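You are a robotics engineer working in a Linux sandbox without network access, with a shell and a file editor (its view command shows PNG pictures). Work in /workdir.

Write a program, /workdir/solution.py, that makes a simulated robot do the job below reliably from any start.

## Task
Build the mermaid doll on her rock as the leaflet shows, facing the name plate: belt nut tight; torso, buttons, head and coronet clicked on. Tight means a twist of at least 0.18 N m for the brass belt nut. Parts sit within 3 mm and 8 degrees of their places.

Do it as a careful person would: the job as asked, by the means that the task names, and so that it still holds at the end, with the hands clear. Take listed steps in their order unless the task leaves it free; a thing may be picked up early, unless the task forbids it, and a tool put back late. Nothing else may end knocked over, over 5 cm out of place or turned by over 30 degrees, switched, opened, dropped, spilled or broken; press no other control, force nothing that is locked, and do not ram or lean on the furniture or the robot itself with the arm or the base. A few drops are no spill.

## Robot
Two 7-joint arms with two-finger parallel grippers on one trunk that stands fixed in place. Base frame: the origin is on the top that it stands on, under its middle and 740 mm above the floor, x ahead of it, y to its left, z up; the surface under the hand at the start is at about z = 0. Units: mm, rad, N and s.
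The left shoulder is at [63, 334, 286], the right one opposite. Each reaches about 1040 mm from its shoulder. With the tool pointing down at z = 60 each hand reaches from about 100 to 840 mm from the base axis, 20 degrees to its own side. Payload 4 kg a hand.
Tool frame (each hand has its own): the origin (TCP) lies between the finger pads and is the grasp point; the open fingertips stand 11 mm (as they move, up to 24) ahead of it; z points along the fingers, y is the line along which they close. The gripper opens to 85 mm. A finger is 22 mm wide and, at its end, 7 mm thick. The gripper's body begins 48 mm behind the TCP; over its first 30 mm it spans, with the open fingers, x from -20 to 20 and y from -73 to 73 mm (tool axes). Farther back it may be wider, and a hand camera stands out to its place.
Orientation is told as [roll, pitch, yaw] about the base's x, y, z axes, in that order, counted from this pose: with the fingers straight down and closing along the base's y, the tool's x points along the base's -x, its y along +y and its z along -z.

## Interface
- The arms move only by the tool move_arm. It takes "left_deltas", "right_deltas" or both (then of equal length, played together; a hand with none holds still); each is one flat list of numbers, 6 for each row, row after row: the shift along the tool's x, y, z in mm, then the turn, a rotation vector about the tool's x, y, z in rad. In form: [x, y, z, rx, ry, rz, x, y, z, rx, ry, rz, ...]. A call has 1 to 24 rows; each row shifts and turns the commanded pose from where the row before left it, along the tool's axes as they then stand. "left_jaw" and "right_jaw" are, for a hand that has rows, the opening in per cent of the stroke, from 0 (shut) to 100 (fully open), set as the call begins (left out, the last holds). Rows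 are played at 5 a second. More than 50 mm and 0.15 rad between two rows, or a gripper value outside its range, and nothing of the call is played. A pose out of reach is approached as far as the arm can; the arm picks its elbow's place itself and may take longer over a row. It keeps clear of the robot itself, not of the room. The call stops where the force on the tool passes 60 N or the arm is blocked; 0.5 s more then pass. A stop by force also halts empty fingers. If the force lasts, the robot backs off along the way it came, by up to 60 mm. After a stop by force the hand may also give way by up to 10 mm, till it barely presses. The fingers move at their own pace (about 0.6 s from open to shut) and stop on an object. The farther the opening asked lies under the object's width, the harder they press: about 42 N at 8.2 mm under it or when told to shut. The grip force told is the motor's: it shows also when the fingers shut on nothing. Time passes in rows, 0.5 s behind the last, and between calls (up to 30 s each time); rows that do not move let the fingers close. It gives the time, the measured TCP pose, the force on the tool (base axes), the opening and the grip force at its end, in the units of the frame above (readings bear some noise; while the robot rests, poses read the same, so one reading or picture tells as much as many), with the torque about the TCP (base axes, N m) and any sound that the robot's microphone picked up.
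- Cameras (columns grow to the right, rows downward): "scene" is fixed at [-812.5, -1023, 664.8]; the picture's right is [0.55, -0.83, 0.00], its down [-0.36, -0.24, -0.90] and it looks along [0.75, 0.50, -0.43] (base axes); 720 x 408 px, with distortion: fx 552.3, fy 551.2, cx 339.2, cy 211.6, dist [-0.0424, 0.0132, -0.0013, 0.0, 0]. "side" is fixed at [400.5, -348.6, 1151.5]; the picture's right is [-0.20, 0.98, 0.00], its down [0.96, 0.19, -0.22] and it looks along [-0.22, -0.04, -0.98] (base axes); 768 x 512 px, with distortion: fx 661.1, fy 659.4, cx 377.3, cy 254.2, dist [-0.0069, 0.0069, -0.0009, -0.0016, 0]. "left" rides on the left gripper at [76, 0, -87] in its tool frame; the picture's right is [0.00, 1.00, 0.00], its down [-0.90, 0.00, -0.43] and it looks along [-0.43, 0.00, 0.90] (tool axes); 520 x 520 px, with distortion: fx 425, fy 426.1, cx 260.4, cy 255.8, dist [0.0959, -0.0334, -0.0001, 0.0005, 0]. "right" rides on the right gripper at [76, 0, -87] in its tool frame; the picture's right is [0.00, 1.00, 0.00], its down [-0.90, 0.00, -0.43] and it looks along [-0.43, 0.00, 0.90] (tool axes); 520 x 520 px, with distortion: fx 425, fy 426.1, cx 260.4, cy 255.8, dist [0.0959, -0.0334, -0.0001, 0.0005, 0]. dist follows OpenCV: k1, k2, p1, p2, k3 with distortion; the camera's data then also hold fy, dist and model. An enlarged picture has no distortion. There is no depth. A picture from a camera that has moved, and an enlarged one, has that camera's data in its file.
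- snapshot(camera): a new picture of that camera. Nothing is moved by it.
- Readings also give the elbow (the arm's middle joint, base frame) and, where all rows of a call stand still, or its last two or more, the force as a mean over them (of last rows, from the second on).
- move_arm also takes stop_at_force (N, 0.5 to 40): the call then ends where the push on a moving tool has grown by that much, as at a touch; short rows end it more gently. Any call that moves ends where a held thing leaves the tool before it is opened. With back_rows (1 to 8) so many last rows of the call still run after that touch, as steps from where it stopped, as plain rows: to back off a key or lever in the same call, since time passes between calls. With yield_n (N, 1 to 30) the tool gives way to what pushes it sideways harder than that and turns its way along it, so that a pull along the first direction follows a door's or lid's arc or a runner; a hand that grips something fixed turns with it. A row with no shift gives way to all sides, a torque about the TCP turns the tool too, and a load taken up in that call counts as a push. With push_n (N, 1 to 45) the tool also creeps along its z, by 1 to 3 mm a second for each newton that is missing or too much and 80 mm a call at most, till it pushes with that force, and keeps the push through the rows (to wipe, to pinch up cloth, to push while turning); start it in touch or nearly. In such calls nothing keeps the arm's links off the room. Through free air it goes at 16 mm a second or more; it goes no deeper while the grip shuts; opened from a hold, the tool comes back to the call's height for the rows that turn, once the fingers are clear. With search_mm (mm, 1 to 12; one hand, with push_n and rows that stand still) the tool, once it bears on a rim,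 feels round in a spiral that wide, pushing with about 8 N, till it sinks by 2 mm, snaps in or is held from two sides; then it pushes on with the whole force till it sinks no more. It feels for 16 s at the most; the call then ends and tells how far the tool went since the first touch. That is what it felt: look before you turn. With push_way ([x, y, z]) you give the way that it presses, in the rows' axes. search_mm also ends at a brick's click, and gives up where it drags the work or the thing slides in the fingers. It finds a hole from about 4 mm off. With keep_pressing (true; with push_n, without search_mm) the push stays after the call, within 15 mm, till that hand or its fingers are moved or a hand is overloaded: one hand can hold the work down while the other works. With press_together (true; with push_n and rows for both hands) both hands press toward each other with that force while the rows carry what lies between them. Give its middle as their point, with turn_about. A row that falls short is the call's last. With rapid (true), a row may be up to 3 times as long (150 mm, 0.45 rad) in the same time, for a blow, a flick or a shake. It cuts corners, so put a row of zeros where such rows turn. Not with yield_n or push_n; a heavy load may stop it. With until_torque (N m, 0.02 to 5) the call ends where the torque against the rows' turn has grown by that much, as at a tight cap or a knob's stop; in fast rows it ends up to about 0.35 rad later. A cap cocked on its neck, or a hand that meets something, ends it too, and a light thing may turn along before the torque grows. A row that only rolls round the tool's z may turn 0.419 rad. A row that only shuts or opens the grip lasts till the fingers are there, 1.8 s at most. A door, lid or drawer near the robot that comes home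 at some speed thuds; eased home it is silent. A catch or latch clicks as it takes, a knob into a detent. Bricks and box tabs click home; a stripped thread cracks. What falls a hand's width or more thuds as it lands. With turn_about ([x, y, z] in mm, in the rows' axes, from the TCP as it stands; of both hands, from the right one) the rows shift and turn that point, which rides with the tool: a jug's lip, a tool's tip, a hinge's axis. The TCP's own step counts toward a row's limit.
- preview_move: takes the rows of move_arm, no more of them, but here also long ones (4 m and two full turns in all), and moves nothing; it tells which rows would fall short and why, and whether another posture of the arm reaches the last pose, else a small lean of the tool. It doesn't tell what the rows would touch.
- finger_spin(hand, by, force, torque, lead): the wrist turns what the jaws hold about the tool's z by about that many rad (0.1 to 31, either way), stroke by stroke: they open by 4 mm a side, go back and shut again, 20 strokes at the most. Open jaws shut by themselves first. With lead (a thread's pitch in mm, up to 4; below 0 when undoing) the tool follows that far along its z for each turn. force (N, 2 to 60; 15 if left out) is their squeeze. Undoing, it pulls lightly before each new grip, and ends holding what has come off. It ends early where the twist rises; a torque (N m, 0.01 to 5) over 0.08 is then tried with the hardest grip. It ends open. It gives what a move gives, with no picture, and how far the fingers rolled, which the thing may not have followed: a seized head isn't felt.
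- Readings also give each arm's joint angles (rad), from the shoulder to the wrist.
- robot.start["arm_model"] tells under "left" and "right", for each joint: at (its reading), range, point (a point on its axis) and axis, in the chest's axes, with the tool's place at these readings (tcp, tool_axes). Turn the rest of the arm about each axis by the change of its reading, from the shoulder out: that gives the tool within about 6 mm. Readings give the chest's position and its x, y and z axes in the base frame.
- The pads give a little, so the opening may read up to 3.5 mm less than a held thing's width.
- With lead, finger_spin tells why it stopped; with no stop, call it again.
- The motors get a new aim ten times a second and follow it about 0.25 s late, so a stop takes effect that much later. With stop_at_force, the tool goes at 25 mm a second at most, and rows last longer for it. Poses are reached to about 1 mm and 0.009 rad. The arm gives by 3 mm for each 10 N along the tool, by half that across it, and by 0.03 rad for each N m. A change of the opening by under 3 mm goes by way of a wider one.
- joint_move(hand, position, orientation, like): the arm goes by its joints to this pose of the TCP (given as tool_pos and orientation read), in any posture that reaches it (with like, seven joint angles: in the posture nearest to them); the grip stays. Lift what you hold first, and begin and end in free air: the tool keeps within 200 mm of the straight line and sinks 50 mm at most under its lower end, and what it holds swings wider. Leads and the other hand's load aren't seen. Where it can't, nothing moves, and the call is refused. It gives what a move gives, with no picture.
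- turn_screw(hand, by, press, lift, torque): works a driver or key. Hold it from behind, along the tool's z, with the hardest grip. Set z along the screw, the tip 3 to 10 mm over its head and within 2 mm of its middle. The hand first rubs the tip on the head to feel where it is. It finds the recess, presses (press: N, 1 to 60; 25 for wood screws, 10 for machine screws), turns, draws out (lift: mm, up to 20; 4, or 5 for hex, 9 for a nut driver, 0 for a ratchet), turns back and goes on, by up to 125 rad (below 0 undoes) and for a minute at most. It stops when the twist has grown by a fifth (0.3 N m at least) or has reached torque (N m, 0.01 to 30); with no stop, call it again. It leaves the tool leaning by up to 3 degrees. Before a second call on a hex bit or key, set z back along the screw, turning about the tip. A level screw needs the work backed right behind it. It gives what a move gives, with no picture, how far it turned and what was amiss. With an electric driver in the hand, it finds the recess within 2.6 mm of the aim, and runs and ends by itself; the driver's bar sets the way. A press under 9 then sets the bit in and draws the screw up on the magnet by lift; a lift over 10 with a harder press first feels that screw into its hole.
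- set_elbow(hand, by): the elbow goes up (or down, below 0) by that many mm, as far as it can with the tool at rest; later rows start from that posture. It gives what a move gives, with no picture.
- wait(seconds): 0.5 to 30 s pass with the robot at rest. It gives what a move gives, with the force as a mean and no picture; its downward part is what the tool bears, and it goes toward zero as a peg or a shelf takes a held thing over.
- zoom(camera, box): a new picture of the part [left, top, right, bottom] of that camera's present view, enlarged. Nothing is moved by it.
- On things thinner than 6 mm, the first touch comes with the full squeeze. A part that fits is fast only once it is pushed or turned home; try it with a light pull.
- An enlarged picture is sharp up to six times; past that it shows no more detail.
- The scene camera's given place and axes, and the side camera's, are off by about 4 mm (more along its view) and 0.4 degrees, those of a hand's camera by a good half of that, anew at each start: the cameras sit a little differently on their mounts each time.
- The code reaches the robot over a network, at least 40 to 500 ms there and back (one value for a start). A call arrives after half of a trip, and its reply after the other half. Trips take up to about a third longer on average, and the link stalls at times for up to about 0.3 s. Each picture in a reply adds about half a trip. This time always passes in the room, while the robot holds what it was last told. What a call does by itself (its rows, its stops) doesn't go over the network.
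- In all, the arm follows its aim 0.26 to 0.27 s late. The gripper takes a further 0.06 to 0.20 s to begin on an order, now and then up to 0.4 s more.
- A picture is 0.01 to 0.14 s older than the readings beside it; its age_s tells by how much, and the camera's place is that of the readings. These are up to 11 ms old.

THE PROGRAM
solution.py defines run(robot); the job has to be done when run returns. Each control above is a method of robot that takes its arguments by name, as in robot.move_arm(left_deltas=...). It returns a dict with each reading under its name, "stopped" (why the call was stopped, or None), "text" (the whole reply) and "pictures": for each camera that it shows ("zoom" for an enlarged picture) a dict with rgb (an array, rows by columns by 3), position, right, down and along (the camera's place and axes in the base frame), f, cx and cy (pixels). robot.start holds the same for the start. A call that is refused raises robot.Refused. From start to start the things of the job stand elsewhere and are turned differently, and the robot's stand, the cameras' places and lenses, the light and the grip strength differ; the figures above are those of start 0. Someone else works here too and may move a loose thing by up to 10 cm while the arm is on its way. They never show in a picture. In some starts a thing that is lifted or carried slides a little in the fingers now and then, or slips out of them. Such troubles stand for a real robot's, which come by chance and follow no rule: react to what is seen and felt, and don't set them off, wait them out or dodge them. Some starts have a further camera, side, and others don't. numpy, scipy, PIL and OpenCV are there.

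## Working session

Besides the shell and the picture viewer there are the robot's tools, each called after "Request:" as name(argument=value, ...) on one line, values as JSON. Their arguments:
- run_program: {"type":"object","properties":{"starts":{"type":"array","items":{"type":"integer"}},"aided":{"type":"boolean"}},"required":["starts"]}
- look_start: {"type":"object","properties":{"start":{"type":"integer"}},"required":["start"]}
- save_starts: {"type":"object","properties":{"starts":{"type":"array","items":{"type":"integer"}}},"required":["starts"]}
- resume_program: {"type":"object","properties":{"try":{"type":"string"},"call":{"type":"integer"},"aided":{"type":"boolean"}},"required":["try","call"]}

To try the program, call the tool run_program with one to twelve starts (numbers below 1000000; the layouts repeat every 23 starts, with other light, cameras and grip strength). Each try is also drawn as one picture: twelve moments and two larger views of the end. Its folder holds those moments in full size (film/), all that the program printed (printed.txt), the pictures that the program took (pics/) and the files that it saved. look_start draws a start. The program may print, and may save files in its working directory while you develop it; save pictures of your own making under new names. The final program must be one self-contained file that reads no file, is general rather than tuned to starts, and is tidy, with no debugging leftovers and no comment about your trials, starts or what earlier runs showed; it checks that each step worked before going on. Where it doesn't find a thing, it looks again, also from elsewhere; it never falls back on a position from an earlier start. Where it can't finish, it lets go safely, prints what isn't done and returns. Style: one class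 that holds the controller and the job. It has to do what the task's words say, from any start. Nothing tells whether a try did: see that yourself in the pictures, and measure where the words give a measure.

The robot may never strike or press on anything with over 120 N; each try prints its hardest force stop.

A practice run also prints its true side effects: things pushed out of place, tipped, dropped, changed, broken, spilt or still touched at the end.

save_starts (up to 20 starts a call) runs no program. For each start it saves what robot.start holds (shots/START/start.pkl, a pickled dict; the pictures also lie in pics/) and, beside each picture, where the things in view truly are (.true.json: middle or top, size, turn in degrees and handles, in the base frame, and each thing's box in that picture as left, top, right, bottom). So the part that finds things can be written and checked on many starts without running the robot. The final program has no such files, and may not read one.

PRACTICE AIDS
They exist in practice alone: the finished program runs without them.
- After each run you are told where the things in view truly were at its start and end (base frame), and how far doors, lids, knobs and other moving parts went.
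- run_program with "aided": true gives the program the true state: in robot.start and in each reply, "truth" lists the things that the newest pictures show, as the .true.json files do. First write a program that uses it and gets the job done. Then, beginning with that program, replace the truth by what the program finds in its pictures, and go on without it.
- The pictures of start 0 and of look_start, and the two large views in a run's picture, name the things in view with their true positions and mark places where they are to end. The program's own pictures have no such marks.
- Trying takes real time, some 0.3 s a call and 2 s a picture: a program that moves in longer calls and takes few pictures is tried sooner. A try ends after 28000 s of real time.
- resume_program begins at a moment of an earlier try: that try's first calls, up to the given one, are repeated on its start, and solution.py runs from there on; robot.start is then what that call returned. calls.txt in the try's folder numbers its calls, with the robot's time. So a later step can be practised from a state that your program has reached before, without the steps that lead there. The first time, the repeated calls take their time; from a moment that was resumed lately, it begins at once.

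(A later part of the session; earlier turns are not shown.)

```bash
cd /workdir; cat src/30_room.py src/40_moves.py
```

```text
    # ------------------------------------------------------------------ the arm's reach and the room it needs

    def posture(self, hand, pose, spare=0):
        """Joint angles (radians) with the elbow up, or None where the pose is out of reach; spare keeps a reserve."""
        reach = pose[:3, 3] - WRIST * pose[:3, 2] - SHOULDER[hand]
        length, out = np.linalg.norm(reach), np.hypot(*reach[:2])
        if not 248 + 16 * spare < length < 728 - 12 * spare or out < 105 + 15 * spare:
            return None
        bend = np.arccos((length ** 2 - UPPER_ARM ** 2 - FOREARM ** 2) / (2 * UPPER_ARM * FOREARM))
        swing = np.arctan2(reach[1], reach[0])
        lift = np.arctan2(out, reach[2]) - np.arctan2(FOREARM * np.sin(bend), UPPER_ARM + FOREARM * np.cos(bend))
        rest = self.frame(yaw=np.degrees(swing), pitch=np.degrees(lift + bend))[:3, :3].T @ pose[:3, :3] * [-1, -1, 1]
        if abs(rest[1, 2]) < 0.03:
            wrist = 0.0, np.arctan2(rest[0, 2], rest[2, 2]), np.arctan2(-rest[1, 0], rest[1, 1])
        else:
            wrist = -np.arctan2(rest[1, 2], rest[0, 2]), np.arccos(rest[2, 2]), -np.arctan2(rest[2, 1], -rest[2, 0])
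        if (np.abs([swing, *wrist]) > np.array([2.7, 2.1, 2.03, 3.0]) - 0.08 * spare).any():
            return None
        angles = np.array([swing, lift, 0, bend, *wrist])
        return angles * ([-1, 1, -1, 1, -1, 1, -1] if hand == "left" else 1)

    def chain(self, hand, angles):
        """The elbow's place and the tool's pose at these joint angles."""
        q = np.degrees(angles) * ([-1, 1, -1, 1, -1, 1, -1] if hand == "left" else 1)
        elbow = self.frame(*SHOULDER[hand], q[0], q[1]) @ self.frame(0, 0, UPPER_ARM, -q[2], q[3])
        return elbow[:3, 3], elbow @ self.frame(0, 0, FOREARM, -q[4], q[5]) @ self.frame(0, 0, WRIST, 180 - q[6])

    @staticmethod
    def fingertip(opening):
        """How far the fingertips stand ahead of the TCP."""
        return np.sqrt(57.15 ** 2 - (opening / 2 - 5.5) ** 2) - 32.55

    def hand_boxes(self, opening):
        """The +y half of the hand as boxes in the tool's frame: pad, finger, links, palm, plug, camera."""
        tip, half = self.fingertip(opening), opening / 2
        return np.array([
            [-11, 11, half, half + 7, tip - 38, tip], [-9, 9, half + 7, half + 14, tip - 38, tip - 5],
            [-19, 19, half + 1, half + 33, tip - 56, tip - 37], [-20, 20, 0.6 * half + 2, half + 40, -60, tip - 56],
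            [-20, 20, 0, 30, -95, -48], [-20, 20, 0, 73, -95, -60], [-56, -37, 0, 18, -120, -81],
            [63, 96, 0, 14, -117, -81], [36, 70, 0, 5, -126, -100], [30, 78, 0, 45, -160, -135]])

    def hand_gap(self, pose, opening, points):
        """The least distance of points from the hand and the wrist."""
        local = (points - pose[:3, 3]) @ pose[:3, :3]
        out = np.hypot(local[:, 0], local[:, 1])
        near = (out < 130) & (local[:, 2] < 55)
        local, out = local[near], out[near]
        if not len(local):
            return 30.0
        local[:, 1] = np.abs(local[:, 1])
        boxes = self.hand_boxes(opening)
        beyond = np.maximum(boxes[:, ::2] - local[:, None], local[:, None] - boxes[:, 1::2])
        gap = (np.linalg.norm(np.maximum(beyond, 0), axis=-1) + np.minimum(beyond.max(-1), 0)).min()
        for radius, first, last in ((38, -200, -92), (55, -370, -200)):
            along = np.maximum(np.maximum(first - local[:, 2], local[:, 2] - last), 0)
            gap = min(gap, np.hypot(np.maximum(out - radius, 0), along).min())
        return min(gap, 30.0)

    def hand_corners(self, pose, opening):
        half = np.vstack([list(itertools.product(*box.reshape(3, 2))) for box in self.hand_boxes(opening)])
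        wrist = [(x, y, z) for x in (-45, 45) for y in (-45, 45) for z in (-200, -280, -360)]
        return self.carry(pose, np.vstack([half, half * [1, -1, 1], wrist]))

    def obstacles(self, *without):
        """Points on the known things that aren't in a hand; a lost doll counts where it was last seen."""
        poses = {name: self.missing[name] for name in ("rock", *self.mounted) if name in self.missing}
        poses.update(self.poses)
        return np.vstack([np.zeros((0, 3))]
                         + [self.carry(pose, self.clouds[name]) for name, pose in poses.items() if name not in without])

    def room_gap(self, corners):
        """The least distance from the robot's columns, the leaflets and wall behind the rock, and the other kit."""
        radius = np.interp(corners[:, 2], [40, 130, 200, 400, 1400], [47, 51, 62, 62, -938])
        gaps = [np.hypot(*(corners[:, :2] - shoulder[:2]).T) - radius for shoulder in SHOULDER.values()]
        gaps.append(np.hypot(*corners[:, :2].T) - 72 + np.clip(corners[:, 2] - 150, 0, 25))
        if self.room is not None:
            across, back, height = self.carry(np.linalg.inv(self.room), corners).T
            for foot, aside in ((212, np.abs(across) - 225), (160, across + 470)):
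                gaps.append(np.maximum.reduce([0.87 * (foot + 0.56 * height - back), height - 275, aside]))
            gaps += [np.maximum(across + 415, height - 35), 398 - back]
        return min(gap.min() for gap in gaps)

    def gap(self, hand, pose, opening, points, spare=0):
        """The free room round a hand; there is none where the arm can't hold that pose."""
        angles = self.posture(hand, pose, spare)
        if angles is None:
            return -np.inf
        corners = self.hand_corners(pose, opening)
        lowest = corners[:, 2].min() + 0.5
        if lowest < 0:
            return -np.inf
        wrist = self.carry(pose, [0, 0, -WRIST])
        forearm, high = self.chain(hand, angles)[0] - wrist, points[points[:, 2] > wrist[2] - 80] - wrist
        off = high - np.clip(high @ forearm / FOREARM ** 2, 0, 1)[:, None] * forearm
        return min(self.room_gap(corners) - 5 * spare, self.hand_gap(pose, opening, points[points[:, 2] > lowest]),
                   np.linalg.norm(off, axis=1).min(initial=np.inf) - 55)

    # ------------------------------------------------------------------ moving

    def call(self, control, **arguments):
        reply = getattr(self.robot, control)(**arguments)
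        self.readings.update(reply)
        self.clicked |= any(sound in str(reply.get("heard")) for sound in ("snap", "click"))
        self.slipped |= "left the tool" in (reply.get("stopped") or "")
        return reply

    def tool(self, hand):
        turn = Rotation.from_euler("xyz", self.readings[hand + "_orientation"]).as_rotvec()
        return self.twist(np.r_[self.readings[hand + "_tool_pos"], turn]) @ POINTING_DOWN

    def opening(self, hand):
        return float(np.clip(self.readings[hand + "_opening"], 0, STROKE))

    def has_slipped(self, hand):
        return bool(self.load[hand]) and (self.slipped or self.opening(hand) < self.load[hand].width - 5)

    def force(self, hand):
        return np.array(self.readings[hand + "_wrist_force"], float)

    def line(self, start, goal, step, turn=0.14):
        """Evenly spaced poses from start to goal, both included."""
        spin = self.untwist(np.linalg.inv(start) @ goal)[3:]
        shift = goal[:3, 3] - start[:3, 3]
        count = max(1, int(np.ceil(max(np.linalg.norm(shift) / step, np.linalg.norm(spin) / turn))))
        return [self.shifted(start @ self.twist(np.r_[0, 0, 0, spin * share]), shift * share)
                for share in np.linspace(0, 1, count + 1)]

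    def move(self, hand, *goals, step=45.0, opening=None, rest=0, **options):
        """Go along straight lines through the goals, in rows of one length or one for each goal."""
        poses = [self.aim[hand]]
        for goal, length in zip(goals, np.broadcast_to(step, len(goals))):
            poses += self.line(poses[-1], goal, length)[1:]
        rows = [self.untwist(np.linalg.inv(a) @ b) for a, b in zip(poses, poses[1:])] + [np.zeros(6)] * rest
        if opening is not None:
            options[hand + "_jaw"] = float(np.clip(100 * opening / STROKE, 0, 100))
        while True:
            reply = self.call("move_arm", **{hand + "_deltas": np.ravel(rows[:24]).tolist()}, **options)
            rows = rows[24:]
            if reply["stopped"] or not rows:
                break
        self.aim[hand] = self.tool(hand) if reply["stopped"] else poses[-1]
        return reply

    def jaws(self, hand, opening):
        self.move(hand, opening=opening, rest=1)

    def rise(self, hand, by, **options):
        return self.move(hand, self.shifted(self.aim[hand], UP * by), **options)

    def is_free(self, hand, poses, opening, points, margin=12.0):
        """Whether the hand and its load keep clear of everything at these poses."""
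        for pose in poses:
            if self.gap(hand, pose, opening, points) < margin:
                return False
            if self.load[hand]:
                load = self.carry(pose @ self.load[hand].pose, self.clouds[self.load[hand].name])
                inside = ((points > load.min(0) - margin) & (points < load.max(0) + margin)).all(1)
                if inside.any() or load[:, 2].min() < min(margin, 12):
                    return False
        angles = np.array([self.posture(hand, pose) for pose in poses])
        return len(poses) < 2 or np.abs(np.diff(angles, axis=0)).max() < 1.0

    def is_upright(self, hand):
        """Whether the arm stands near the elbow-up posture that the plans count on."""
        angles = self.posture(hand, self.tool(hand))
        now = np.array(self.readings[hand + "_joint angles"])
        return angles is not None and np.abs(angles - now).max() < 0.6

    def above(self, hand, pose, height, opening, points):
        """Free ways from a pose up to the travelling height, where the tool leans little; the straightest first."""
        rise, lean = UP * max(height - pose[2, 3], 0), self.lean_of(pose @ POINTING_DOWN)
        axis = np.cross(pose[:3, 2], -UP) / max(np.sin(np.radians(lean)), 1e-6)
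        asides = [length * self.frame(yaw=heading)[:3, 0]
                  for length in (0, 70, 150, 260) for heading in range(0, 360 if length else 1, 45)]
        for aside, left in itertools.product(asides, (min(lean, 35), 0)[:1 + (lean > 10)]):
            top = self.shifted(pose, rise + aside)
            top[:3, :3] = Rotation.from_rotvec(axis * np.radians(lean - left)).as_matrix() @ pose[:3, :3]
            if not self.is_free(hand, [top], opening, points, 8):
                continue
            for first in (0.5, 0.25, 0.8, 0.1) if aside.any() or left < lean else (0,):
                way = [self.shifted(pose, rise * first), top]
                steps = self.line(pose, way[0], 12)[1:] + self.line(*way, 12, 0.06)[1:]
                if self.is_free(hand, steps, opening, points, 2):
                    yield way[0 if first else 1:]
                    break

    def swing_is_free(self, hand, first, last, opening):
        """Whether the straight way between the postures for two poses keeps off the room."""
        postures = np.linspace(self.posture(hand, first), self.posture(hand, last), 14)[1:]
        return all(self.room_gap(self.hand_corners(self.chain(hand, angles)[1], opening)) > 6 for angles in postures)

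    def route(self, hand, goal, opening, points):
        """The ways up from where the hand is and from its goal, between whose ends the arm may swing."""
        start, load = self.aim[hand], self.load[hand]
        hang = max(self.carry(load.pose, self.clouds[load.name])[:, 2].max() + 10, 30) if load else 30
        height = max(points[:, 2].max(initial=0) + hang + 65, 380 if self.room is None else 290)
        for level in (height, height + 70):
            rises = list(itertools.islice(self.above(hand, start, level, self.opening(hand), points), 3))
            for fall in itertools.islice(self.above(hand, goal, level, opening, points), 6):
                if not rises:
                    return [self.shifted(start, UP * max(level - start[2, 3], 0))], fall
                for rise in rises:
                    if self.swing_is_free(hand, rise[-1], fall[-1], opening):
                        return rise, fall
        self.failed.append((hand, goal))
        raise Setback("there is no free way for the %s hand" % hand)

    def straight_way(self, hand, goal, opening, points):
        """Goals that lead straight to a pose or over what lies between, if that keeps the arm in its posture."""
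        start, last, wide = self.aim[hand], self.posture(hand, goal), max(opening, self.opening(hand))
        if not self.is_upright(hand) or last is None:
            return None
        change = np.abs(last - self.readings[hand + "_joint angles"])
        if change[0] > 0.9 or np.linalg.norm(self.untwist(np.linalg.inv(start) @ goal)[3:]) > 1.9:
            return None
        openings = [wide] if self.load[hand] else [wide, wide / 2, 0]
        if all(self.is_free(hand, self.line(start, goal, 15)[1:], each, points, 15) for each in openings):
            return [goal]
        for height in max(start[2, 3], goal[2, 3]) + np.arange(0, 200, 45):
            first, second = (self.shifted(end, UP * (height - end[2, 3])) for end in (start, goal))
            if (all(self.is_free(hand, self.line(first, second, 20), each, points, 25) for each in openings)
                    and self.is_free(hand, self.line(start, first, 12)[1:], self.opening(hand), points, 2)
                    and self.is_free(hand, self.line(second, goal, 12), opening, points, 2)):
                return [first, second, goal]
        return None

    def swing(self, hand, goal):
        """Go by the joints to a pose, or else to one above it; returns whether the robot found a way."""
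        for pose in (self.shifted(goal, UP * height) for height in (0, 80, 160)):
            angles = self.posture(hand, pose)
            if angles is None:
                continue
            orientation = Rotation.from_matrix((pose @ POINTING_DOWN)[:3, :3]).as_euler("xyz")
            try:
                self.check(self.call("joint_move", hand=hand, position=pose[:3, 3].tolist(),
                                     orientation=orientation.tolist(), like=angles.tolist()))
            except self.robot.Refused:
                continue
            self.aim[hand] = pose
            return True
        return False

    def travel(self, hand, goal, opening=None):
        """Take a hand through free air: along straight lines if it can, else by its joints, high over everything."""
        points, last = self.obstacles(), self.opening(hand) if opening is None else opening
        way, changes = self.straight_way(hand, goal, last, points), abs(last - self.opening(hand)) > 3
        if way is None:
            rise, fall = self.route(hand, goal, last, points)
            if np.linalg.norm(rise[-1] - self.aim[hand]) > 0.1:
                self.check(self.move(hand, *rise))
            if changes:
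                self.jaws(hand, opening)
            if not self.swing(hand, fall[-1]):
                self.failed.append((hand, goal))
                raise Setback("the %s arm finds no way there" % hand)
            way = fall[::-1] + [goal]
        elif len(way) > 1 and changes:
            self.check(self.move(hand, way.pop(0)))
            self.jaws(hand, opening)
        self.arrive(hand, goal, self.move(hand, *way, opening=opening, rest=2))

    def check(self, reply):
        if reply["stopped"]:
            raise Setback("a move was stopped: %s" % reply["stopped"])

    def arrive(self, hand, goal, reply):
        """Make sure that a hand has got to its goal."""
        self.check(reply)
        for _ in range(2):
            miss = self.untwist(np.linalg.inv(self.tool(hand)) @ goal)
            if np.linalg.norm(miss[:3]) < 6 and np.linalg.norm(miss[3:]) < 0.04:
                return
            self.aim[hand] = self.tool(hand)
            self.check(self.move(hand, goal, step=5, stop_at_force=10, rest=2))
        self.aim[hand] = self.tool(hand)
        self.failed.append((hand, goal))
        raise Setback("the %s hand fell short" % hand)

    def park(self, hand):
        """Fold an arm away on its own side."""
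        side = 1 if hand == "left" else -1
        goal = self.frame(*SHOULDER[hand][:2], 430, side * 105) @ self.frame(270, yaw=180) @ POINTING_DOWN
        if np.linalg.norm(self.tool(hand)[:3, 3] - goal[:3, 3]) > 30:
            self.travel(hand, goal, None if self.load[hand] else STROKE)

    def use(self, hand):
        self.park("right" if hand == "left" else "left")
        self.hand = hand
```

```bash
cd /workdir; cat src/50_plan.py
```

```text
    # ------------------------------------------------------------------ choosing a grip

    def pinch(self, point, heading, tilt, width):
        """The tool's pose for a grip at a point, whose z is its height over what the part lies on."""
        (x, y, z), sin, cos = point, np.sin(np.radians(abs(tilt))), np.cos(np.radians(tilt))
        floor = min(0.5 * z - 1.5, 1.2) if z > 0 else -np.inf
        corner = z - 11 * sin - 8 * cos
        if abs(z) > 4:
            cross = min(8 * sin / cos + max(floor - corner, 0) * sin, 5.5 + 0.3 * max(abs(tilt) - 34, 0), 10)
        else:
            cross = min(0.5 * abs(tilt), 9.5)
        tip = self.frame(x, y, max(corner, floor) + (11 - cross) * sin, heading, -tilt) @ POINTING_DOWN
        return tip @ self.frame(-np.sign(tilt) * cross, 0, -self.fingertip(width))

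    def grips(self, name, pose, tilt, every):
        """Poses of the tool at this tilt in the frame of a part that lies at this pose, each with the part's width."""
        part, cloud, tipped = PARTS[name], self.clouds[name], self.is_tipped(pose)
        lie = self.shifted(pose, -UP * self.carry(pose, cloud)[:, 2].min()) if tipped else np.eye(4)
        leeway = list(itertools.product((0, 3), (0, 4, -4, 7, -7))) if tipped else [(0, 0)]
        for place, width, closings, most in part.grips[:None if every else 1]:
            for spin, closing in itertools.product(self.spins(name) if part.period else [np.eye(4)], closings):
                x, y, z = (lie @ spin @ self.frame(yaw=closing))[:3, 1]
                if abs(z) > 0.2 or abs(tilt) > most:
                    continue
                point, heading = self.carry(lie @ spin, place), np.degrees(np.arctan2(-x, y))
                for wider, aside in leeway:
                    tool = self.pinch(point + np.array([y, -x, 0]) * aside, heading, tilt, width + wider)
                    grip = np.linalg.inv(lie) @ tool
                    across, _, along = self.carry(np.linalg.inv(tool), point)
                    if aside and (abs(across) > 9 or along > self.fingertip(width) - 2.5):
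                        continue
                    if self.hand_gap(grip, width + wider, cloud) > -0.75:
                        yield grip, width + wider
                        break

    def seat(self, name):
        """Where a part is to end."""
        part = PARTS[name]
        place = self.carry(self.poses[part.host], part.place)
        return self.frame(*place, self.yaw_of(self.poses["torso" if name.endswith("arm") else "rock"]))

    def strain(self, hand, pose):
        """A cost for coming near the ends of the joints' ranges."""
        angles = np.abs(self.posture(hand, pose))
        return 25 * np.maximum([angles[6] - 2.4, angles[5] - 1.8, 0.3 - angles[5], angles[3] - 2.25, 0.7 - angles[3],
                                angles[4] - 1.1, angles[0] - 1.7], 0).sum()

    def failures(self, hand, pose):
        """How often a hand has failed to get to about this pose."""
        return sum(other == hand and np.linalg.norm(failed[:2, 3] - pose[:2, 3]) < 25
                   and np.linalg.norm(failed[:3, :3] - pose[:3, :3]) < 0.5 for other, failed in self.failed)

    def awkwardness(self, hand, pose, opening, rise, points, spare=1):
        """What it costs to come straight down to a pose from so far above it."""
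        least, slant = np.inf, np.hypot(*pose[:2, 2])
        for height in np.linspace(0, rise, 2 + int(rise * max(slant / 11, 1 / 45))):
            least = min(least, self.gap(hand, self.shifted(pose, UP * height), opening, points, spare))
            if least < (2.3 if spare else -2):
                return np.inf
        return 60 / max(least, 0.3) + self.strain(hand, pose) + 15 * self.failures(hand, pose)

    def fall(self, name, grip, width):
        """How far above its seat a part must be let go for its rod to stay clear of the hand."""
        peg = PARTS[name].peg
        for height in range(30, int(peg) + 4, 3):
            if self.hand_gap(grip, width + 8, UP[None] * height) < 7:
                return max(peg + 3 - height, 0)
        return 0

    def around(self, name, pose):
        """Points on the other things near a part at this pose, without the peg that goes through it."""
        points = self.obstacles(name)
        out = np.linalg.norm(points[:, :2] - pose[:2, 3], axis=1)
        return points[(out > 4) & (out < 330)]

    def spins(self, name):
        """The turns about its own axis that leave a part looking the same."""
        return [self.frame(yaw=turn) for turn in range(0, 360, PARTS[name].period or 15)]

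    def ending(self, hand, name, grip, width, goal, points, spare=1):
        """What it costs to bring a part, gripped so, down on its peg."""
        fall = self.fall(name, grip, width)
        return (self.awkwardness(hand, self.shifted(goal @ grip, UP * fall), width + 8, PARTS[name].peg - fall + 40,
                                 points, spare) + fall * (0.4 if PARTS[name].period else 0.02))

    def takes(self, name, pose, hand, tilt, every, spare):
        """The ways for a hand at this tilt to take a part that lies at this pose."""
        points = self.around(name, pose)
        for grip, width in self.grips(name, pose, tilt, every):
            cost = self.awkwardness(hand, pose @ grip, width + 12, 70, points, spare)
            if cost < np.inf:
                cost += 0.35 * abs(tilt) + 3 * (tilt > 0) + 3 * (hand != self.hand)
                yield Choice(cost + 8 * (width != PARTS[name].grips[0].width), hand, grip, width)

    def all_takes(self, name, tilts, spare=1):
        """The ways for either hand to take a part from where it lies, the handiest first."""
        return sorted((choice for tilt, hand in itertools.product(tilts, HANDS)
                       for choice in self.takes(name, self.poses[name], hand, tilt, True, spare)),
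                      key=lambda choice: choice.cost)

    def choose(self, name, pose, spare=1):
        """The best way to take a part from this pose and fit it with the same grip, or None."""
        goal, best, tipped, endings = self.seat(name), None, self.is_tipped(pose), {}
        points = self.around(name, goal)
        tilts = STEEP * (name in HANGING) if tipped else [tilt for tilt in TILTS if abs(tilt) <= PARTS[name].tilt]
        for tilt, hand in itertools.product(tilts, HANDS):
            if best and 0.35 * abs(tilt) + 4 > best.cost:
                continue
            for choice, spin in itertools.product(self.takes(name, pose, hand, tilt, tipped, spare), self.spins(name)):
                grip = spin @ choice.grip
                key = (hand, choice.width, *grip[:3, :3].round(2).ravel() + 0.0)
                if key not in endings:
                    endings[key] = self.ending(hand, name, grip, choice.width, goal, points, spare)
                swing = abs(self.wrap(self.yaw_of(goal @ spin) - self.yaw_of(pose)))
                lean = self.lean_of(grip @ POINTING_DOWN) * tipped
                cost = choice.cost + endings[key] + 0.02 * swing + (lean / 14) ** 2
                if cost < (best.cost if best else np.inf) and lean < 62:
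                    best = choice._replace(cost=cost)
        return best

    def clearance(self, name, pose, points):
        """The least level distance of a part at this pose from other things and from the room."""
        own = self.carry(pose, self.clouds[name])
        low = points[(points[:, 2] > own[:, 2].min() + 3) & (points[:, 2] < own[:, 2].max() + 10)]
        gaps = cKDTree(own[:, :2]).query(low[:, :2], distance_upper_bound=60)[0]
        return min(self.room_gap(own), gaps.min(initial=60))

    def choose_slide(self, name):
        """A grip with which a part can be slid over the table to a handier place, and that place."""
        pose, points = self.poses[name], self.around(name, self.poses[name])
        takes = self.all_takes(name, TILTS)
        least = min(self.clearance(name, pose, points) - 0.5, 6)
        for length in (50, 90, 130, 170):
            found = []
            for heading in np.radians(np.arange(0, 360, 20)):
                way = self.line(pose, self.shifted(pose, length * np.r_[np.cos(heading), np.sin(heading), 0]), 10)
                if all(self.clearance(name, step, points) > least for step in way[1:]):
                    found.append((self.clearance(name, way[-1], points), heading, way))
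            for _, _, way in sorted(found, reverse=True)[:6]:
                choice = next((choice for choice in takes if all(
                    self.gap(choice.hand, step @ choice.grip, choice.width + 12, points) > 2 for step in way)), None)
                after = choice and self.choose(name, way[-1])
                if after and after.cost < 36:
                    return choice, way[-1]
        return None, None

    def weight_centre(self, name):
        is_round = name == "head" or not PARTS[name].period
        return self.clouds[name].mean(0) * (UP if is_round else 1)

    def toppling(self, name):
        """For each of a part's directions, the lean at which it comes to rest when let go with that one upward."""
        heights = ((self.weight_centre(name) - self.clouds[name]) @ DIRECTIONS.T).max(0)
        near = cKDTree(DIRECTIONS).query(DIRECTIONS, 9)[1]
        lower = near[np.arange(len(near)), heights[near].argmin(1)]
        for _ in range(7):
            lower = lower[lower]
        return np.degrees(np.arccos(DIRECTIONS[lower, 2]))

    def rightings(self, name, grip, width):
        """Ways to set down a part gripped so, the most upright first: a cost, the tool's tilt and its height."""
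        held, tilts = np.linalg.inv(grip), np.arange(-72, 46, 3)
        ups = np.array([-np.sin(np.radians(tilts)), 0 * tilts, -np.cos(np.radians(tilts))])
        leans = np.degrees(np.arccos(np.clip(held[:3, 2] @ ups, -1, 1)))
        ends = self.rest_leans[name][(DIRECTIONS @ grip[:3, :3] @ ups).argmax(0)]
        ends = np.convolve(np.pad(ends, 3, "edge"), np.ones(7) / 7, "valid")
        foot = (self.carry(held, self.clouds[name]) @ ups).min(0)
        drops = np.maximum(foot - (self.hand_corners(np.eye(4), width + 8) @ ups).min(0) + 1, 0)
        costs = 0.7 * ends + np.abs(leans - ends * (name in HANGING)) * 0.6 + (tilts / 14) ** 2 + 1.5 * drops
        return sorted(np.c_[costs, tilts, drops - foot][drops < 11].tolist())

    def retreat(self, hand):
        """How far a hand must draw back from its part for that to be free to fall over."""
        name, held, width = self.load[hand]
        reach = np.linalg.norm(self.carry(held, self.clouds[name]) - UP * self.fingertip(width), axis=1).max()
        return min(reach + 15, 90) if self.lean_of(held @ POINTING_DOWN) > 30 else 0

    def choose_place(self, hand):
        """The tool's pose for setting a held part down on a free spot of the table, as upright as can be."""
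        name, held, width = self.load[hand]
        points, now, back = self.obstacles(), self.aim[hand][:3, 3], self.frame(z=-self.retreat(hand))
        spots = self.carry(self.room, list(itertools.product(range(-380, 421, 50), range(-230, 121, 50), [0])))
        spots = [spot for spot in spots[cKDTree(points[:, :2]).query(spots[:, :2])[0] > 65]
                 if self.room_gap(spot[None]) > 80]
        for _, tilt, height in self.rightings(name, np.linalg.inv(held), width):
            found = []
            for spot in spots:
                near = points[np.abs(points - spot)[:, :2].max(1) < 330]
                tools = [self.frame(*spot[:2], height, turn, -tilt) @ POINTING_DOWN for turn in range(0, 360, 20)]
                costs = [self.awkwardness(hand, tool, width + 8, 44, near) for tool in tools]
                found += [(cost + 0.02 * np.linalg.norm(spot - now), len(found), tool)
                          for cost, _, tool in sorted(zip(costs, range(18), tools))[:1]
                          if cost < np.inf and self.awkwardness(hand, tool @ back, width + 8, 70, near) < np.inf]
            tools = [tool for _, _, tool in sorted(found)[:15]]
            if tools:
                return next((tool for tool in tools if self.is_handy(name, tool @ held)), tools[0])
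        raise Setback("there is no free place for the %s" % name)

    def is_handy(self, name, pose):
        """Whether a part, once righted, would be easy to take from where it is at this pose."""
        if PARTS[name].host not in self.poses:
            return True
        choice = self.choose(name, pose if name in HANGING else self.frame(*pose[:2, 3], 0, self.yaw_of(pose)))
        return choice is not None and choice.cost < 36

    def rakes(self, name):
        """Ways to drag a part into the open, the best first: a hand, its pose, the stroke and whether it presses."""
        pose, points = self.poses[name], self.obstacles(name)
        own = self.carry(pose, self.clouds[name])
        ways = [self.frame(yaw=heading)[:3, 0] for heading in range(0, 360, 20)]
        rooms = np.array([[self.clearance(name, self.shifted(pose, way * length), points)
                           for length in (0, 10, 25, 45, 70)] for way in ways])
        for k in np.argsort(-rooms.sum(1)):
            along = (own - own.mean(0)) @ ways[k]
            if rooms[k].min() < min(rooms[k, 0], 4) - 1:
                continue
            for ahead in (along.min() - 12, 0.4 * along.min(), 0, 0.35 * along.max(), 0.65 * along.max()):
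                spot = own.mean(0) + ways[k] * ahead
                under = own[np.linalg.norm((own - spot)[:, :2], axis=1) < 5, 2]
                spot[2], presses = under.max(initial=own[:, 2].min() + 5), len(under) > 0
                ends = [self.frame(*spot + ways[k] * length) for length in (0, 35, 75)]
                if presses or ahead < 0:
                    choice = self.choose_poke(name, (0, 0, 0), 0, ends, -4 if presses else 1, STEEP, 0.2)
                    if choice:
                        yield choice.hand, ends[0] @ choice.grip, ways[k] * 75, presses

    def choose_poke(self, name, place, opening, poses, clear=-np.inf, tilts=TILTS, spare=1):
        """The handiest way to keep the fingertips at a place in a frame that takes these poses, or None."""
        points, own, best = self.obstacles(name), self.carry(self.poses[name], self.clouds[name]), None
        for tilt, heading, hand in itertools.product(tilts, ANY_WAY, HANDS):
            cost, least = 0.35 * abs(tilt) + 3 * (hand != self.hand), best.cost if best else np.inf
            tip = self.frame(*place, heading, -tilt) @ POINTING_DOWN
            tip = tip @ self.frame(-7 * np.sign(tilt), 0, -self.fingertip(opening))
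            if cost + 2 * len(poses) < least and self.hand_gap(poses[0] @ tip, opening, own) > clear:
                for pose in poses:
                    cost += self.awkwardness(hand, pose @ tip, opening, 45, points, spare) if cost < least else 0
                if cost < least:
                    best = Choice(cost, hand, tip, opening)
        return best
```

```bash
cd /workdir; cat src/60_find.py
```

```text
    # ------------------------------------------------------------------ finding things

    def turns(self, name, step):
        period = PARTS[name].period if name in PARTS else 180 if name == "boulder" else 360
        return range(0, period or 1, step)

    def rests(self, name):
        """The poses in which a part can lie on a level surface."""
        centre, period = self.weight_centre(name), 0 if name == "head" else PARTS[name].period
        points = np.vstack([piece["points"] for piece in self.shapes[name] if piece["colour"] not in FACE])
        hull = ConvexHull(points - centre)
        rim, found = hull.points[hull.vertices], [] if name in HANGING else [np.eye(4)]
        rocking = np.array([self.frame(yaw=turn, pitch=5)[:3, 2] for turn in range(0, 360, 45)])
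        for *down, offset in sorted(hull.equations.tolist(), key=lambda plane: -plane[3]):
            spin = 90 - np.degrees(np.arctan2(down[1], down[0]))
            lie = self.frame(roll=-np.degrees(np.arccos(np.clip(-down[2], -1, 1)))) @ self.frame(yaw=spin)
            if (self.carry(lie, rim) @ rocking.T).min(0).max() < offset + 0.12:
                lie = lie @ self.frame(yaw=self.wrap(spin, period or 1e-3) - spin)
                if all(max((other @ turn)[2, :3] @ lie[2, :3] for turn in self.spins(name)) < 0.9 for other in found):
                    found.append(self.shifted(lie, -self.carry(lie, centre) - UP * offset))
        return found

    def guesses(self, name, point, rest):
        """A thing at a point, lying in one way, at each turn."""
        turns = self.turns(name, 12) if abs(rest[2, 2]) > 0.99 else range(0, 360, 12)
        return [self.frame(*point, turn) @ rest for turn in turns]

    def level(self, point):
        """The height of the rock's top, the tray or the table under a point."""
        rock, tray = (np.abs(self.carry(np.linalg.inv(self.poses[name]), point)[:2] - middle) / size
                      if name in self.poses else np.full(2, np.inf)
                      for name, middle, size in (("rock", 0, (101, 77)), ("tray", -5, (103, 123))))
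        return 28.0 if np.hypot(*rock) < 1 else 8.0 if tray.max() < 1 else 0.0

    def along_sight(self, view, point, rise):
        """The shift by which a point gets higher and yet stays where it is in a view."""
        way = view["pose"][:3, 3] - point
        return way * rise / way[2]

    def spot(self, view, name, rests=None):
        """Guesses, the best first, of where a thing stands, or lies in one of these ways, in a picture from above."""
        under = self.on_level(view, view["centre"] - [0, 30], 0)
        guesses = [guess for rest in rests or [np.eye(4)] for guess in self.guesses(name, under, rest)]
        known, found = self.company(view, *(("rock", "tray") if rests else ())), []
        for match in self.matches(view, self.shapes[name], guesses, np.inf, 10 if rests else 5, (), 20 * bool(rests)):
            place = self.middle(name, match.pose)
            pixels = self.project(view, self.carry(match.pose, self.clouds[name][::7]))
            shown = ((pixels > 0) & (pixels < PICTURE)).all(1) & (self.first_hits(view, pixels, view["hand"])[1] < 0)
            taken = self.first_hits(view, self.project(view, place[None]), known)[1][0] >= 0
            far = self.room is not None and np.linalg.norm(place - self.room[:3, 3]) > 560
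            if match.score > 0.15 and shown.mean() > 0.8 and self.room_gap(place[None]) > -20 and not (taken or far):
                found.append(match.pose)
        return found[:3]

    def faced(self, view, pose, span, otherwise):
        """A head's pose, turned on its axis by up to span so that its face lies where it is seen, if it is seen."""
        face, skull = ([piece for piece in self.shapes["head"] if (piece["colour"] in FACE) == kind]
                       for kind in (True, False))
        others = self.company(view, "head") + [(skull, pose)]
        match = self.best(self.fit([view], face, pose @ self.frame(yaw=turn), (0.2, 0.2, 0.2, 0, 0, 8), 2, others)
                          for turn in range(-span, span + 1, 12))
        turn = self.yaw_of(np.linalg.inv(pose) @ match.pose)
        return pose @ self.frame(yaw=turn) if match.score > SEEN else otherwise

    def examine(self, hand, name, guess, doubt, turns):
        """Measure a thing that is within doubt (mm) of a guess, turned by about one of the turns."""
        view = self.close_up(hand, self.carry(guess, self.clouds[name]), doubt + 5)
        shape, others = self.shapes[name], self.company(view, name)
        starts = [match.pose for match in self.matches(view, shape, [self.turned(guess, turn) for turn in turns],
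                                                       doubt, 3, others)] if doubt > 4 else []
        lean = 3 if guess[2, 3] > 50 or self.lean_of(guess) > 1 else 0
        spread = (3, 3, 0.2 * lean, lean, lean, 6 if len(self.turns(name, 1)) > 1 or self.is_tipped(guess) else 0)
        reach = max(3, np.ptp(self.clouds[name], axis=0).max() / 20)
        near, *rest = (self.fit([view], shape, start, spread, reach, others, self.frame(*self.middle(name, start)))
                       for start in [guess] + starts)
        match = self.best([near] + [other for other in rest if other.score > near.score + 0.03])
        if name == "head" and name in self.missing and doubt > 4 and not self.is_tipped(guess):
            match = match._replace(pose=self.faced(view, match.pose, 180, self.turned(match.pose, 140)))
        return match, view

    def fit_lying(self, views, name, start, others):
        """Fit a part that may lie in any way; where it would be mostly hidden, or was missed before, it counts less."""
        match = self.fit(views, self.shapes[name], start, (4, 4, 4 if views[1:] else 1, 7, 7, 7), 3 + len(views[1:]),
                         others, self.frame(*self.middle(name, start)))
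        points = self.carry(match.pose, self.clouds[name][::5])
        depths = self.first_hits(views[0], self.project(views[0], points), others)[0]
        shown = (depths > self.carry(views[0]["inverse"], points)[:, 2] - 3).mean()
        missed = sum(np.linalg.norm(points.mean(0) - place) < 20 for place in self.blanks)
        return match._replace(score=match.score * min(shown / 0.6, 1) - 0.05 * missed)

    def tipped_further(self, name, pose, lean):
        """A part's pose, tipped about its middle by so much toward each side."""
        middle = self.frame(*self.carry(pose, self.clouds[name].mean(0)))
        count = int(np.ceil((22 if name == "head" else 16) * np.sin(np.radians(lean))))
        axes = [self.frame(yaw=360 * k / count)[:3, 0] @ (pose[:3, :3].T if name == "head" else np.eye(3))
                for k in range(count)]
        return [middle @ self.twist(np.r_[0, 0, 0, np.radians(lean) * axis]) @ np.linalg.inv(middle) @ pose
                for axis in axes]

    def recognise_lying(self, hand, view, name):
        """Find a part that may have fallen, from above and then from the side as well."""
        rests, found = self.rests(name), []
        for guess in self.spot(view, name, rests):
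            point = self.middle(name, guess)
            level = next(level for level in (28, 8, 0)
                         if level <= self.level(point + self.along_sight(view, point, level)))
            shift = self.along_sight(view, point, level)
            top = self.close_up(hand, self.carry(guess, self.clouds[name]) + shift, 20)
            others = self.company(top)
            for rest in rests:
                starts = self.guesses(name, np.r_[(point + shift)[:2], level], rest)
                found += [(self.fit_lying([top], name, start.pose, others), top)
                          for start in self.matches(top, self.shapes[name], starts, 25, 2, others)]
        found.sort(key=lambda each: -each[0].score)
        if not found or found[0][0].score < 0.8 * SEEN:
            return
        first, top = found[0]
        self.go_and_see(hand, self.middle(name, first.pose), 230, (15, 0, 28, -12), name)
        views = [top, self.close_up(hand, self.carry(first.pose, self.clouds[name]), 20)]
        others = self.company(views[1])
        starts = [self.shifted(match.pose, self.along_sight(top, self.middle(name, match.pose), rise))
                  for match in [match for match, seen in found if seen is top][:6] for rise in (0, 9)]
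        match = self.best(self.fit_lying(views, name, start, others) for start in starts)
        leaning = self.best(self.fit_lying(views, name, start, others)
                            for lean in range(16, 180 if name == "head" else 40, 16)
                            for start in self.tipped_further(name, match.pose, lean))
        match = leaning if leaning.score > match.score + 0.02 else match
        if match.score > SEEN:
            pose = match.pose
            if name == "necklace" and pose[2, 2] < 0:
                pose = pose @ self.frame(z=self.clouds[name][:, 2].max(), roll=180)
            level = self.level(pose[:3, 3])
            stands = not self.is_tipped(pose) and abs(pose[2, 3] - level) < 4
            self.poses[name] = self.frame(*pose[:2, 3], level, self.yaw_of(pose)) if stands else pose

    def recognise_rock(self, hand, view):
        """Find the rock by its outline, and tell its front from its back by the pins and what stands on it."""
        before = self.missing.get("rock", np.eye(4))
        doll = {name: self.missing[name] for name in self.mounted}
        shape = self.merged(before, dict(doll, rock=before))
        for guess in self.spot(view, "boulder"):
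            rough, close = self.examine(hand, "boulder", guess, 20, (-8, -4, 0, 4, 8))
            match = self.best(self.fit([close], shape, self.turned(rough.pose, back + turn), (3, 3, 0, 0, 0, 3), 5,
                                       self.company(close)) for back in (0, 180) for turn in (-5, 0, 5))
            if match.score > SEEN:
                self.poses["rock"] = match.pose
                self.poses.update({name: match.pose @ np.linalg.inv(before) @ pose for name, pose in doll.items()})
                return

    def recognise_tray(self, hand, view):
        """Find the tray by its outline and what is still on it, and with it those parts."""
        names = [name for name in ON_TRAY if name not in self.taken]
        layout = {name: self.frame(*ON_TRAY[name]) for name in names}
        shape = self.merged(np.eye(4), dict(layout, tray=np.eye(4)))
        middle = self.frame(*self.middle("tray", np.eye(4))[:2])
        for guess in self.spot(view, "tray"):
            rough, close = self.examine(hand, "tray", guess, 20, (-8, -4, 0, 4, 8))
            starts = [rough.pose @ middle @ self.frame(yaw=turn) @ np.linalg.inv(middle) for turn in (0, 90, 180, 270)]
            match = self.best(self.fit([close], shape, start, (3, 3, 0, 0, 0, 2), 6) for start in starts)
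            if match.score > 0.6 * SEEN:
                self.poses["tray"] = match.pose
                if np.linalg.norm(match.pose - self.missing.get("tray", 0)) > 5:
                    self.poses.update({name: match.pose @ pose for name, pose in layout.items()})
                return

    def recognise(self, hand, view, name):
        if name == "rock":
            return self.recognise_rock(hand, view)
        if name == "tray":
            return self.recognise_tray(hand, view)
        if name in HANGING and "tray" in self.poses:
            guesses, turns = [self.poses["tray"] @ self.frame(*ON_TRAY[name])], (0, -12, 12)
        else:
            guesses, turns = [] if name in self.missing else self.spot(view, name), self.turns(name, 12)
        for guess in guesses:
            match, _ = self.examine(hand, name, guess, 16, turns)
            if match.score > SEEN:
                self.poses[name] = match.pose
                return
        if name in self.missing:
            self.recognise_lying(hand, view, name)

    def stations(self, names):
        """Places to look down on: where these things were last seen, round the rock, and along the table."""
        for name in names:
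            if name in self.missing and name not in self.poses:
                yield self.missing[name][:2, 3], 420
        if self.room is not None:
            for across, back in ((-260, 0), (210, 0), (-280, 140), (-280, -130), (-120, -160), (120, -160), (280, 80)):
                yield self.carry(self.room, [across, back, 0])[:2], 520
        for x, y in itertools.product((280, 400, 160), (20, -350, 350, -700, 700)):
            yield (x, y), 520

    def search(self, *names):
        """Look down from one place after another until all these things are found."""
        for place, distance in self.stations(names):
            point = np.r_[place, 0]
            near = sorted(HANDS, key=lambda hand: np.linalg.norm(point - SHOULDER[hand]) + 200 * (hand != self.hand))
            hand = next((hand for hand in near if self.viewpoints(hand, point, distance, (-25, -10))), None)
            if hand is None:
                continue
            try:
                self.go_and_see(hand, point, distance, (-25, -10))
            except Setback:
                continue
            view = self.snapshot(hand)
            for name in names:
                if name not in self.poses:
                    self.recognise(hand, view, name)
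            if all(name in self.poses for name in names):
                return
        raise Setback("not found: %s" % ", ".join(name for name in names if name not in self.poses))

    def lose(self, *names):
        self.missing.update({name: self.poses.pop(name) for name in names if name in self.poses})
        if "rock" not in names:
            self.mounted = [name for name in self.mounted if name not in names]

    def calibrate(self, hand):
        """Find how a camera sits on its mount from four views of the rock, or of parts within the hand's reach."""
        for name in [name for name in ("rock", *PARTS) if name in self.poses]:
            point = self.middle(name, self.poses[name])
            stands = [pose for cost, _, pose in self.viewpoints(hand, point, 320, (0, -25)) if cost < 3]
            rolls = np.array([self.posture(hand, pose)[6] for pose in stands])
            if len(stands) > 12 and np.ptp(rolls) > 3.5:
                break
        else:
            return
        pose, views = self.poses[name], []
        group = {name: pose} if name == "rock" else {
            other: at for other, at in self.poses.items() if other in PARTS and np.linalg.norm(at - pose) < 150}
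        shape = self.merged(pose, group)
        self.use(hand)
        for roll in np.linspace(rolls.min(), rolls.max(), 4):
            self.travel(hand, stands[np.abs(rolls - roll).argmin()], STROKE)
            views.append(self.close_up(hand, self.carry(pose, np.vstack([piece["points"] for piece in shape])), 12))
        mount = self.mount[hand]
        for reach, turns in ((14, (0,)), (5, (-5, 0, 5, 175, 180, 185) if name == "rock" else (0,)), (2, (0,))):
            match = self.best(self.fit(views, shape, self.turned(pose, turn), (4, 4, 0, 0, 0, 3), reach,
                                       camera=(3, 3, 3, 0.2, 0.2, 0.2)) for turn in turns)
            pose, mount = match.pose, mount @ match.mount
            views = [dict(view, pose=view["pose"] @ match.mount) for view in views]
        if match.score < SEEN:
            self.lose(*group)
            raise Setback("the %s camera could not be calibrated" % hand)
        self.mount[hand] = mount
        if name == "rock":
            self.poses[name] = pose

    def survey(self):
        """Find the rock, the tray and the loose parts, and calibrate both cameras."""
        if "rock" not in self.poses:
            self.search("rock")
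        first = self.hand
        self.calibrate(first)
        self.room = self.poses["rock"]
        self.search("tray", *(name for name in PARTS if name not in ON_TRAY))
        self.calibrate("right" if first == "left" else "left")
```

```bash
cd /workdir; sed -n 1,250p src/70_job.py
```

```text
    # ------------------------------------------------------------------ taking a part

    def see_load(self, hand, free=False):
        """Measure how a part lies between the fingers; returns the view."""
        name, held, width = self.load[hand]
        if self.has_slipped(hand):
            raise Setback("the %s has slipped out" % name)
        view = self.close_up(hand, self.carry(self.tool(hand) @ held, self.clouds[name]), 8)
        pose, others = view["tool"] @ held, self.company(view, name)
        axes = view["tool"] @ self.frame(z=self.fingertip(width) - 5)
        turn = bool(PARTS[name].period) or abs(held[2, 2]) < 0.8
        firm = (1, 0.5, 0.2, 1.5, 1.5, 4 * turn) if free else (0.4, 0.2, 0.1, 0.4, 0.7, turn)
        match, slid = (self.fit([view], self.shapes[name], pose, spread, reach, others, axes)
                       for spread, reach in ((firm, 2), ((2, 0.4, 3, 1, 6, 3 * turn), 7)))
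        pose = slid.pose if slid.score > match.score + 0.07 else match.pose
        if name == "head":
            pose = self.faced(view, pose, 12, pose)
        self.load[hand] = Load(name, np.linalg.inv(view["tool"]) @ pose, width)
        self.aim[hand] = view["tool"]
        return view

    def doubt(self, name):
        """Give up where a part seemed to be, so that it is looked for again."""
        self.blanks.append(self.carry(self.poses[name], self.clouds[name].mean(0)))
        self.lose(name, *["tray"] * (name in ON_TRAY and name not in self.taken))

    def grasp(self, name, choice, squeeze=STROKE):
        """Come down on a part, looking on the way, and shut the fingers to so far under its width."""
        _, hand, grip, width = choice
        planned, pads = self.poses[name], self.frame(z=self.fingertip(width) - 4)
        tool = (planned if self.is_tipped(planned) else self.upright(planned)) @ grip
        self.use(hand)
        self.travel(hand, self.shifted(tool, UP * 70), width + 12)
        for height, doubt in ((14, 12), (0, 3)):
            turns = (0, -10, 10) if PARTS[name].period or self.is_tipped(planned) else (0,)
            match, view = self.examine(hand, name, self.poses[name], doubt, turns)
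            if match.score < STILL_SEEN:
                self.doubt(name)
                raise Setback("the %s is not where it was" % name)
            self.poses[name], self.aim[hand] = match.pose, view["tool"]
            if np.linalg.norm(self.carry(match.pose - planned, self.clouds[name]), axis=1).mean() > 7:
                raise Setback("the %s has moved" % name)
            change, place = match.pose @ np.linalg.inv(planned), (tool @ pads)[:3, 3]
            goal = self.turned(tool @ pads, self.yaw_of(change)) @ np.linalg.inv(pads)
            goal = self.shifted(goal, self.carry(change, place) - place + UP * height)
            level = self.shifted(goal, UP * max(view["tool"][2, 3] - goal[2, 3] - 8, 0))
            if self.move(hand, level, goal, step=5 if height else 3, stop_at_force=7, rest=1)["stopped"]:
                self.failed.append((hand, tool))
                raise Setback("the fingers met something on their way to the %s" % name)
        self.jaws(hand, width - squeeze)
        if abs(self.opening(hand) + 0.5 - width) > 3.5:
            self.failed.append((hand, tool))
            self.doubt(name)
            raise Setback("the fingers did not shut on the %s" % name)
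        held = np.linalg.inv(self.tool(hand)) @ self.poses[name]
        self.load[hand] = Load(name, self.shifted(held, [0, -(held @ grip)[1, 3], 0]), width)
        self.slipped = False
        self.taken.add(name)
        self.lose(name)
        self.see_load(hand, free=True)

    def lift(self, name, choice):
        self.grasp(name, choice)
        self.check(self.rise(choice.hand, 18, step=3, stop_at_force=12))
        self.check(self.rise(choice.hand, 55 - min(self.clouds[name][:, 2].min(), 0) / 2, step=20))

    def let_go(self, hand, rise, back=0):
        """Open the fingers a little, draw them back and then up; returns where the part was let go."""
        name, held, _ = self.load[hand]
        pose = self.tool(hand) @ held
        self.jaws(hand, self.opening(hand) + 8)
        self.load[hand], self.poses[name] = None, pose
        away = self.aim[hand] @ self.frame(z=-back)
        self.check(self.move(hand, self.shifted(away, UP * (5 if back else 20)), self.shifted(away, UP * max(rise, 25)),
                             step=(6, 25)))
        return pose

    def leave(self, hand, back=0):
        """Let a part go on the table; unless it stands there, it will have to be looked for."""
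        name = self.load[hand].name
        pose = self.let_go(hand, 70, back)
        if self.is_tipped(pose) or pose[2, 3] > 5:
            self.lose(name)
        else:
            self.poses[name] = self.frame(*pose[:2, 3], 0, self.yaw_of(pose))

    def set_down(self, hand):
        """Put the part that a hand holds on a free spot of the table."""
        self.see_load(hand)
        tool, back = self.choose_place(hand), self.retreat(hand)
        self.travel(hand, self.shifted(tool, UP * 45))
        self.move(hand, self.shifted(tool, UP * 7), self.shifted(tool, -UP), step=(5, 1.2), stop_at_force=3)
        self.leave(hand, back)

    def slide(self, name):
        """Shift a part that stands on the table, just clear of it, to where it is easier to take, if that can be."""
        if self.is_tipped(self.poses[name]) or self.poses[name][2, 3] > 3:
            return False
        choice, place = self.choose_slide(name)
        if choice is None:
            return False
        shift, hand = place[:3, 3] - self.poses[name][:3, 3], choice.hand
        self.grasp(name, choice, 3)
        start = self.aim[hand]
        self.check(self.move(hand, self.shifted(start, UP * 3), self.shifted(start, shift + UP * 3), step=(2, 5),
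                             stop_at_force=8))
        self.rise(hand, -3.5, step=1, stop_at_force=3)
        self.leave(hand)
        return True

    def move_out(self, name, spare):
        """Take a part in any way and set it down on a free spot, as upright as can be, if it can be taken."""
        found = [(choice.cost + way[0], k, choice) for k, choice in enumerate(self.all_takes(name, STEEP, spare))
                 for way in self.rightings(name, choice.grip, choice.width)[:1]]
        if found:
            self.lift(name, min(found)[2])
            self.set_down(self.hand)
        return bool(found)

    def rake(self, name):
        """Drag a part into the open with shut fingers behind it or on top of it, in another way each time."""
        ways = list(itertools.islice(self.rakes(name), 1 + self.raked[name] % 5))
        if not ways:
            return False
        hand, touch, stroke, presses = ways[-1]
        self.raked[name] += 1
        self.use(hand)
        self.travel(hand, self.shifted(touch, UP * 45), 0)
        reply = self.move(hand, self.shifted(touch, UP * 12), self.shifted(touch, UP * -5 * presses), step=(4, 1),
                          stop_at_force=2.5)
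        if reply["stopped"]:
            self.rise(hand, -1.2, rest=1)
        self.move(hand, self.shifted(self.aim[hand], stroke), step=4, stop_at_force=8)
        self.poses[name] = self.shifted(self.poses[name], stroke / 2)
        self.lose(name)
        self.check(self.rise(hand, 45, step=8))
        return True

    def make_room(self, name):
        """Slide the nearest loose part away from this one, if there is one that can be slid."""
        near = sorted((np.linalg.norm(pose[:2, 3] - self.poses[name][:2, 3]), other)
                      for other, pose in self.poses.items() if other in PARTS and other not in (name, *self.mounted))
        return any(self.slide(other) for distance, other in near if distance < 110)

    def take(self, name):
        """Get a part into a hand, with a grip in which it can be fitted."""
        for turn in range(6):
            if name in ON_TRAY and name not in self.taken and "tray" not in self.poses:
                self.search("tray")
            if name not in self.poses:
                self.search(name)
            choice = self.choose(name, self.poses[name], spare=int(turn < 4))
            if (choice is None or choice.cost > 36 and turn == 0) and self.slide(name):
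                continue
            if choice:
                return self.lift(name, choice)
            if not (self.move_out(name, 1) or self.make_room(name) or self.move_out(name, 0) or self.rake(name)):
                break
        raise Setback("there is no free grip on the %s" % name)

    # ------------------------------------------------------------------ fitting a part

    def see_doll(self, hand, *unsure):
        """Measure where the rock now stands with all that is on it; unsure parts don't count."""
        doll = {name: self.poses[name] for name in ("rock", *self.mounted)}
        sure = {name: pose for name, pose in doll.items() if name not in unsure}
        points = np.vstack([self.carry(pose, self.clouds[name][::5]) for name, pose in doll.items()])
        view = self.close_up(hand, points, 3)
        rock, others = doll["rock"], self.company(view, *sure)
        match = self.fit([view], self.merged(rock, sure), rock, (2, 2, 0, 0, 0, 1), 4, others)
        if match.score < SEEN:
            self.lose(*doll)
            raise Setback("the rock is not where it was")
        self.poses.update({name: match.pose @ np.linalg.inv(rock) @ pose for name, pose in doll.items()})

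    def peg_of(self, name):
        """The pieces of its host's shape that a part goes over."""
        part = PARTS[name]
        return [piece for piece in self.shapes[part.host] if piece["colour"] in ("brass", "wood")
                and np.linalg.norm(piece["middle"][:2] - part.place[:2]) < 3]

    def see_peg(self, hand, name):
        """Measure a part's host and then its peg alone."""
        part = PARTS[name]
        seat, host = self.seat(name), self.poses[part.host]
        view = self.close_up(hand, self.carry(seat, [[0, 0, max(part.peg - 45, -8)], [0, 0, part.peg]]), 38)
        others = self.company(view, part.host)
        if part.host != "rock":
            host = self.fit([view], self.shapes[part.host], host, (0.7, 0.7, 0, 0, 0, 1), 2, others).pose
        peg = self.peg_of(name)
        rest = [piece for piece in self.shapes[part.host] if all(piece is not other for other in peg)]
        self.poses[part.host] = self.fit([view], peg, host, (0.6, 0.6, 0, 0, 0, 0), 2, others + [(rest, host)]).pose

    def sight_height(self, name, tool):
        """How far above its seat a held part must be for the camera to see the tip of its peg."""
        seat, peg = self.seat(name), PARTS[name].peg
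        eye = self.carry(tool, CAMERA[:3, 3])
        for height in peg + np.arange(30, 110, 10):
            view = dict(pose=self.frame(*eye + UP * height), f=1.0, centre=np.zeros(2))
            view["pose"] = view["pose"] @ POINTING_DOWN
            view["inverse"] = np.linalg.inv(view["pose"])
            pixels = self.project(view, self.carry(seat, [[0, 0, peg + 8]]))
            if self.first_hits(view, pixels, [(self.shapes[name], self.shifted(seat, UP * height))])[1][0] < 0:
                return height
        return peg + 70

    def lower(self, hand, goal, peg):
        """Look at a held part and bring it down to a goal until it touches; returns how far above it stays."""
        here = self.see_load(hand)["tool"]
        tool = goal @ np.linalg.inv(self.load[hand].pose)
        way = here[2, 3] - tool[2, 3]
        marks = [(way - 0.7, 1.5), (way - 7, 1.0), (peg - 30, 2.0), (6, 5.0)]
        marks = [(height, step) for k, (height, step) in enumerate(marks)
                 if 0 < height < min([way] + [mark[0] for mark in marks[:k]])] + [(-1, 1.5)]
        self.move(hand, *(self.shifted(tool, UP * height) for height, _ in marks), step=[step for _, step in marks],
                  stop_at_force=6)
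        return self.tool(hand)[2, 3] - tool[2, 3]

    def insert(self, hand, goal, peg, enough):
        """Lower a part onto its peg; where it bears on the tip or a step, try again a little to one side."""
        centre, lowest, tries, free = np.zeros(3), peg, 0, self.force(hand)
        for _ in range(24):
            offset = centre + PECKS[tries] * (1 if lowest > peg - 3 else 0.7)
            left = self.lower(hand, self.shifted(goal, offset), peg)
            if left < enough or self.clicked:
                return
            tries += 1
            if left < lowest - 3:
                centre, lowest, tries = offset, left, 0
            if tries == len(PECKS):
                break
            self.rise(hand, 2.5, step=2.5, rest=3)
            side = (self.force(hand) - free) * [1, 1, 0]
            if np.linalg.norm(side) > 1.3:
                centre, tries = offset + side * (0.7 / np.linalg.norm(side) + 0.15), 0
        raise Setback("the %s does not go down on its peg" % self.load[hand].name)

    def press(self, hand, name):
        """Press down, harder each time, until there is a click."""
        for force in (14, 24, 36):
            if not self.clicked:
                self.rise(hand, -force / 3 - 6, step=1.2, stop_at_force=force)
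        if self.clicked:
            self.fast.add(name)

    def clear_height(self, name):
        """How far above its seat a held part is clear of its peg and of the doll round it."""
        seat, points = self.seat(name), self.obstacles()
        top = points[np.linalg.norm(points[:, :2] - seat[:2, 3], axis=1) < 60, 2].max()
```

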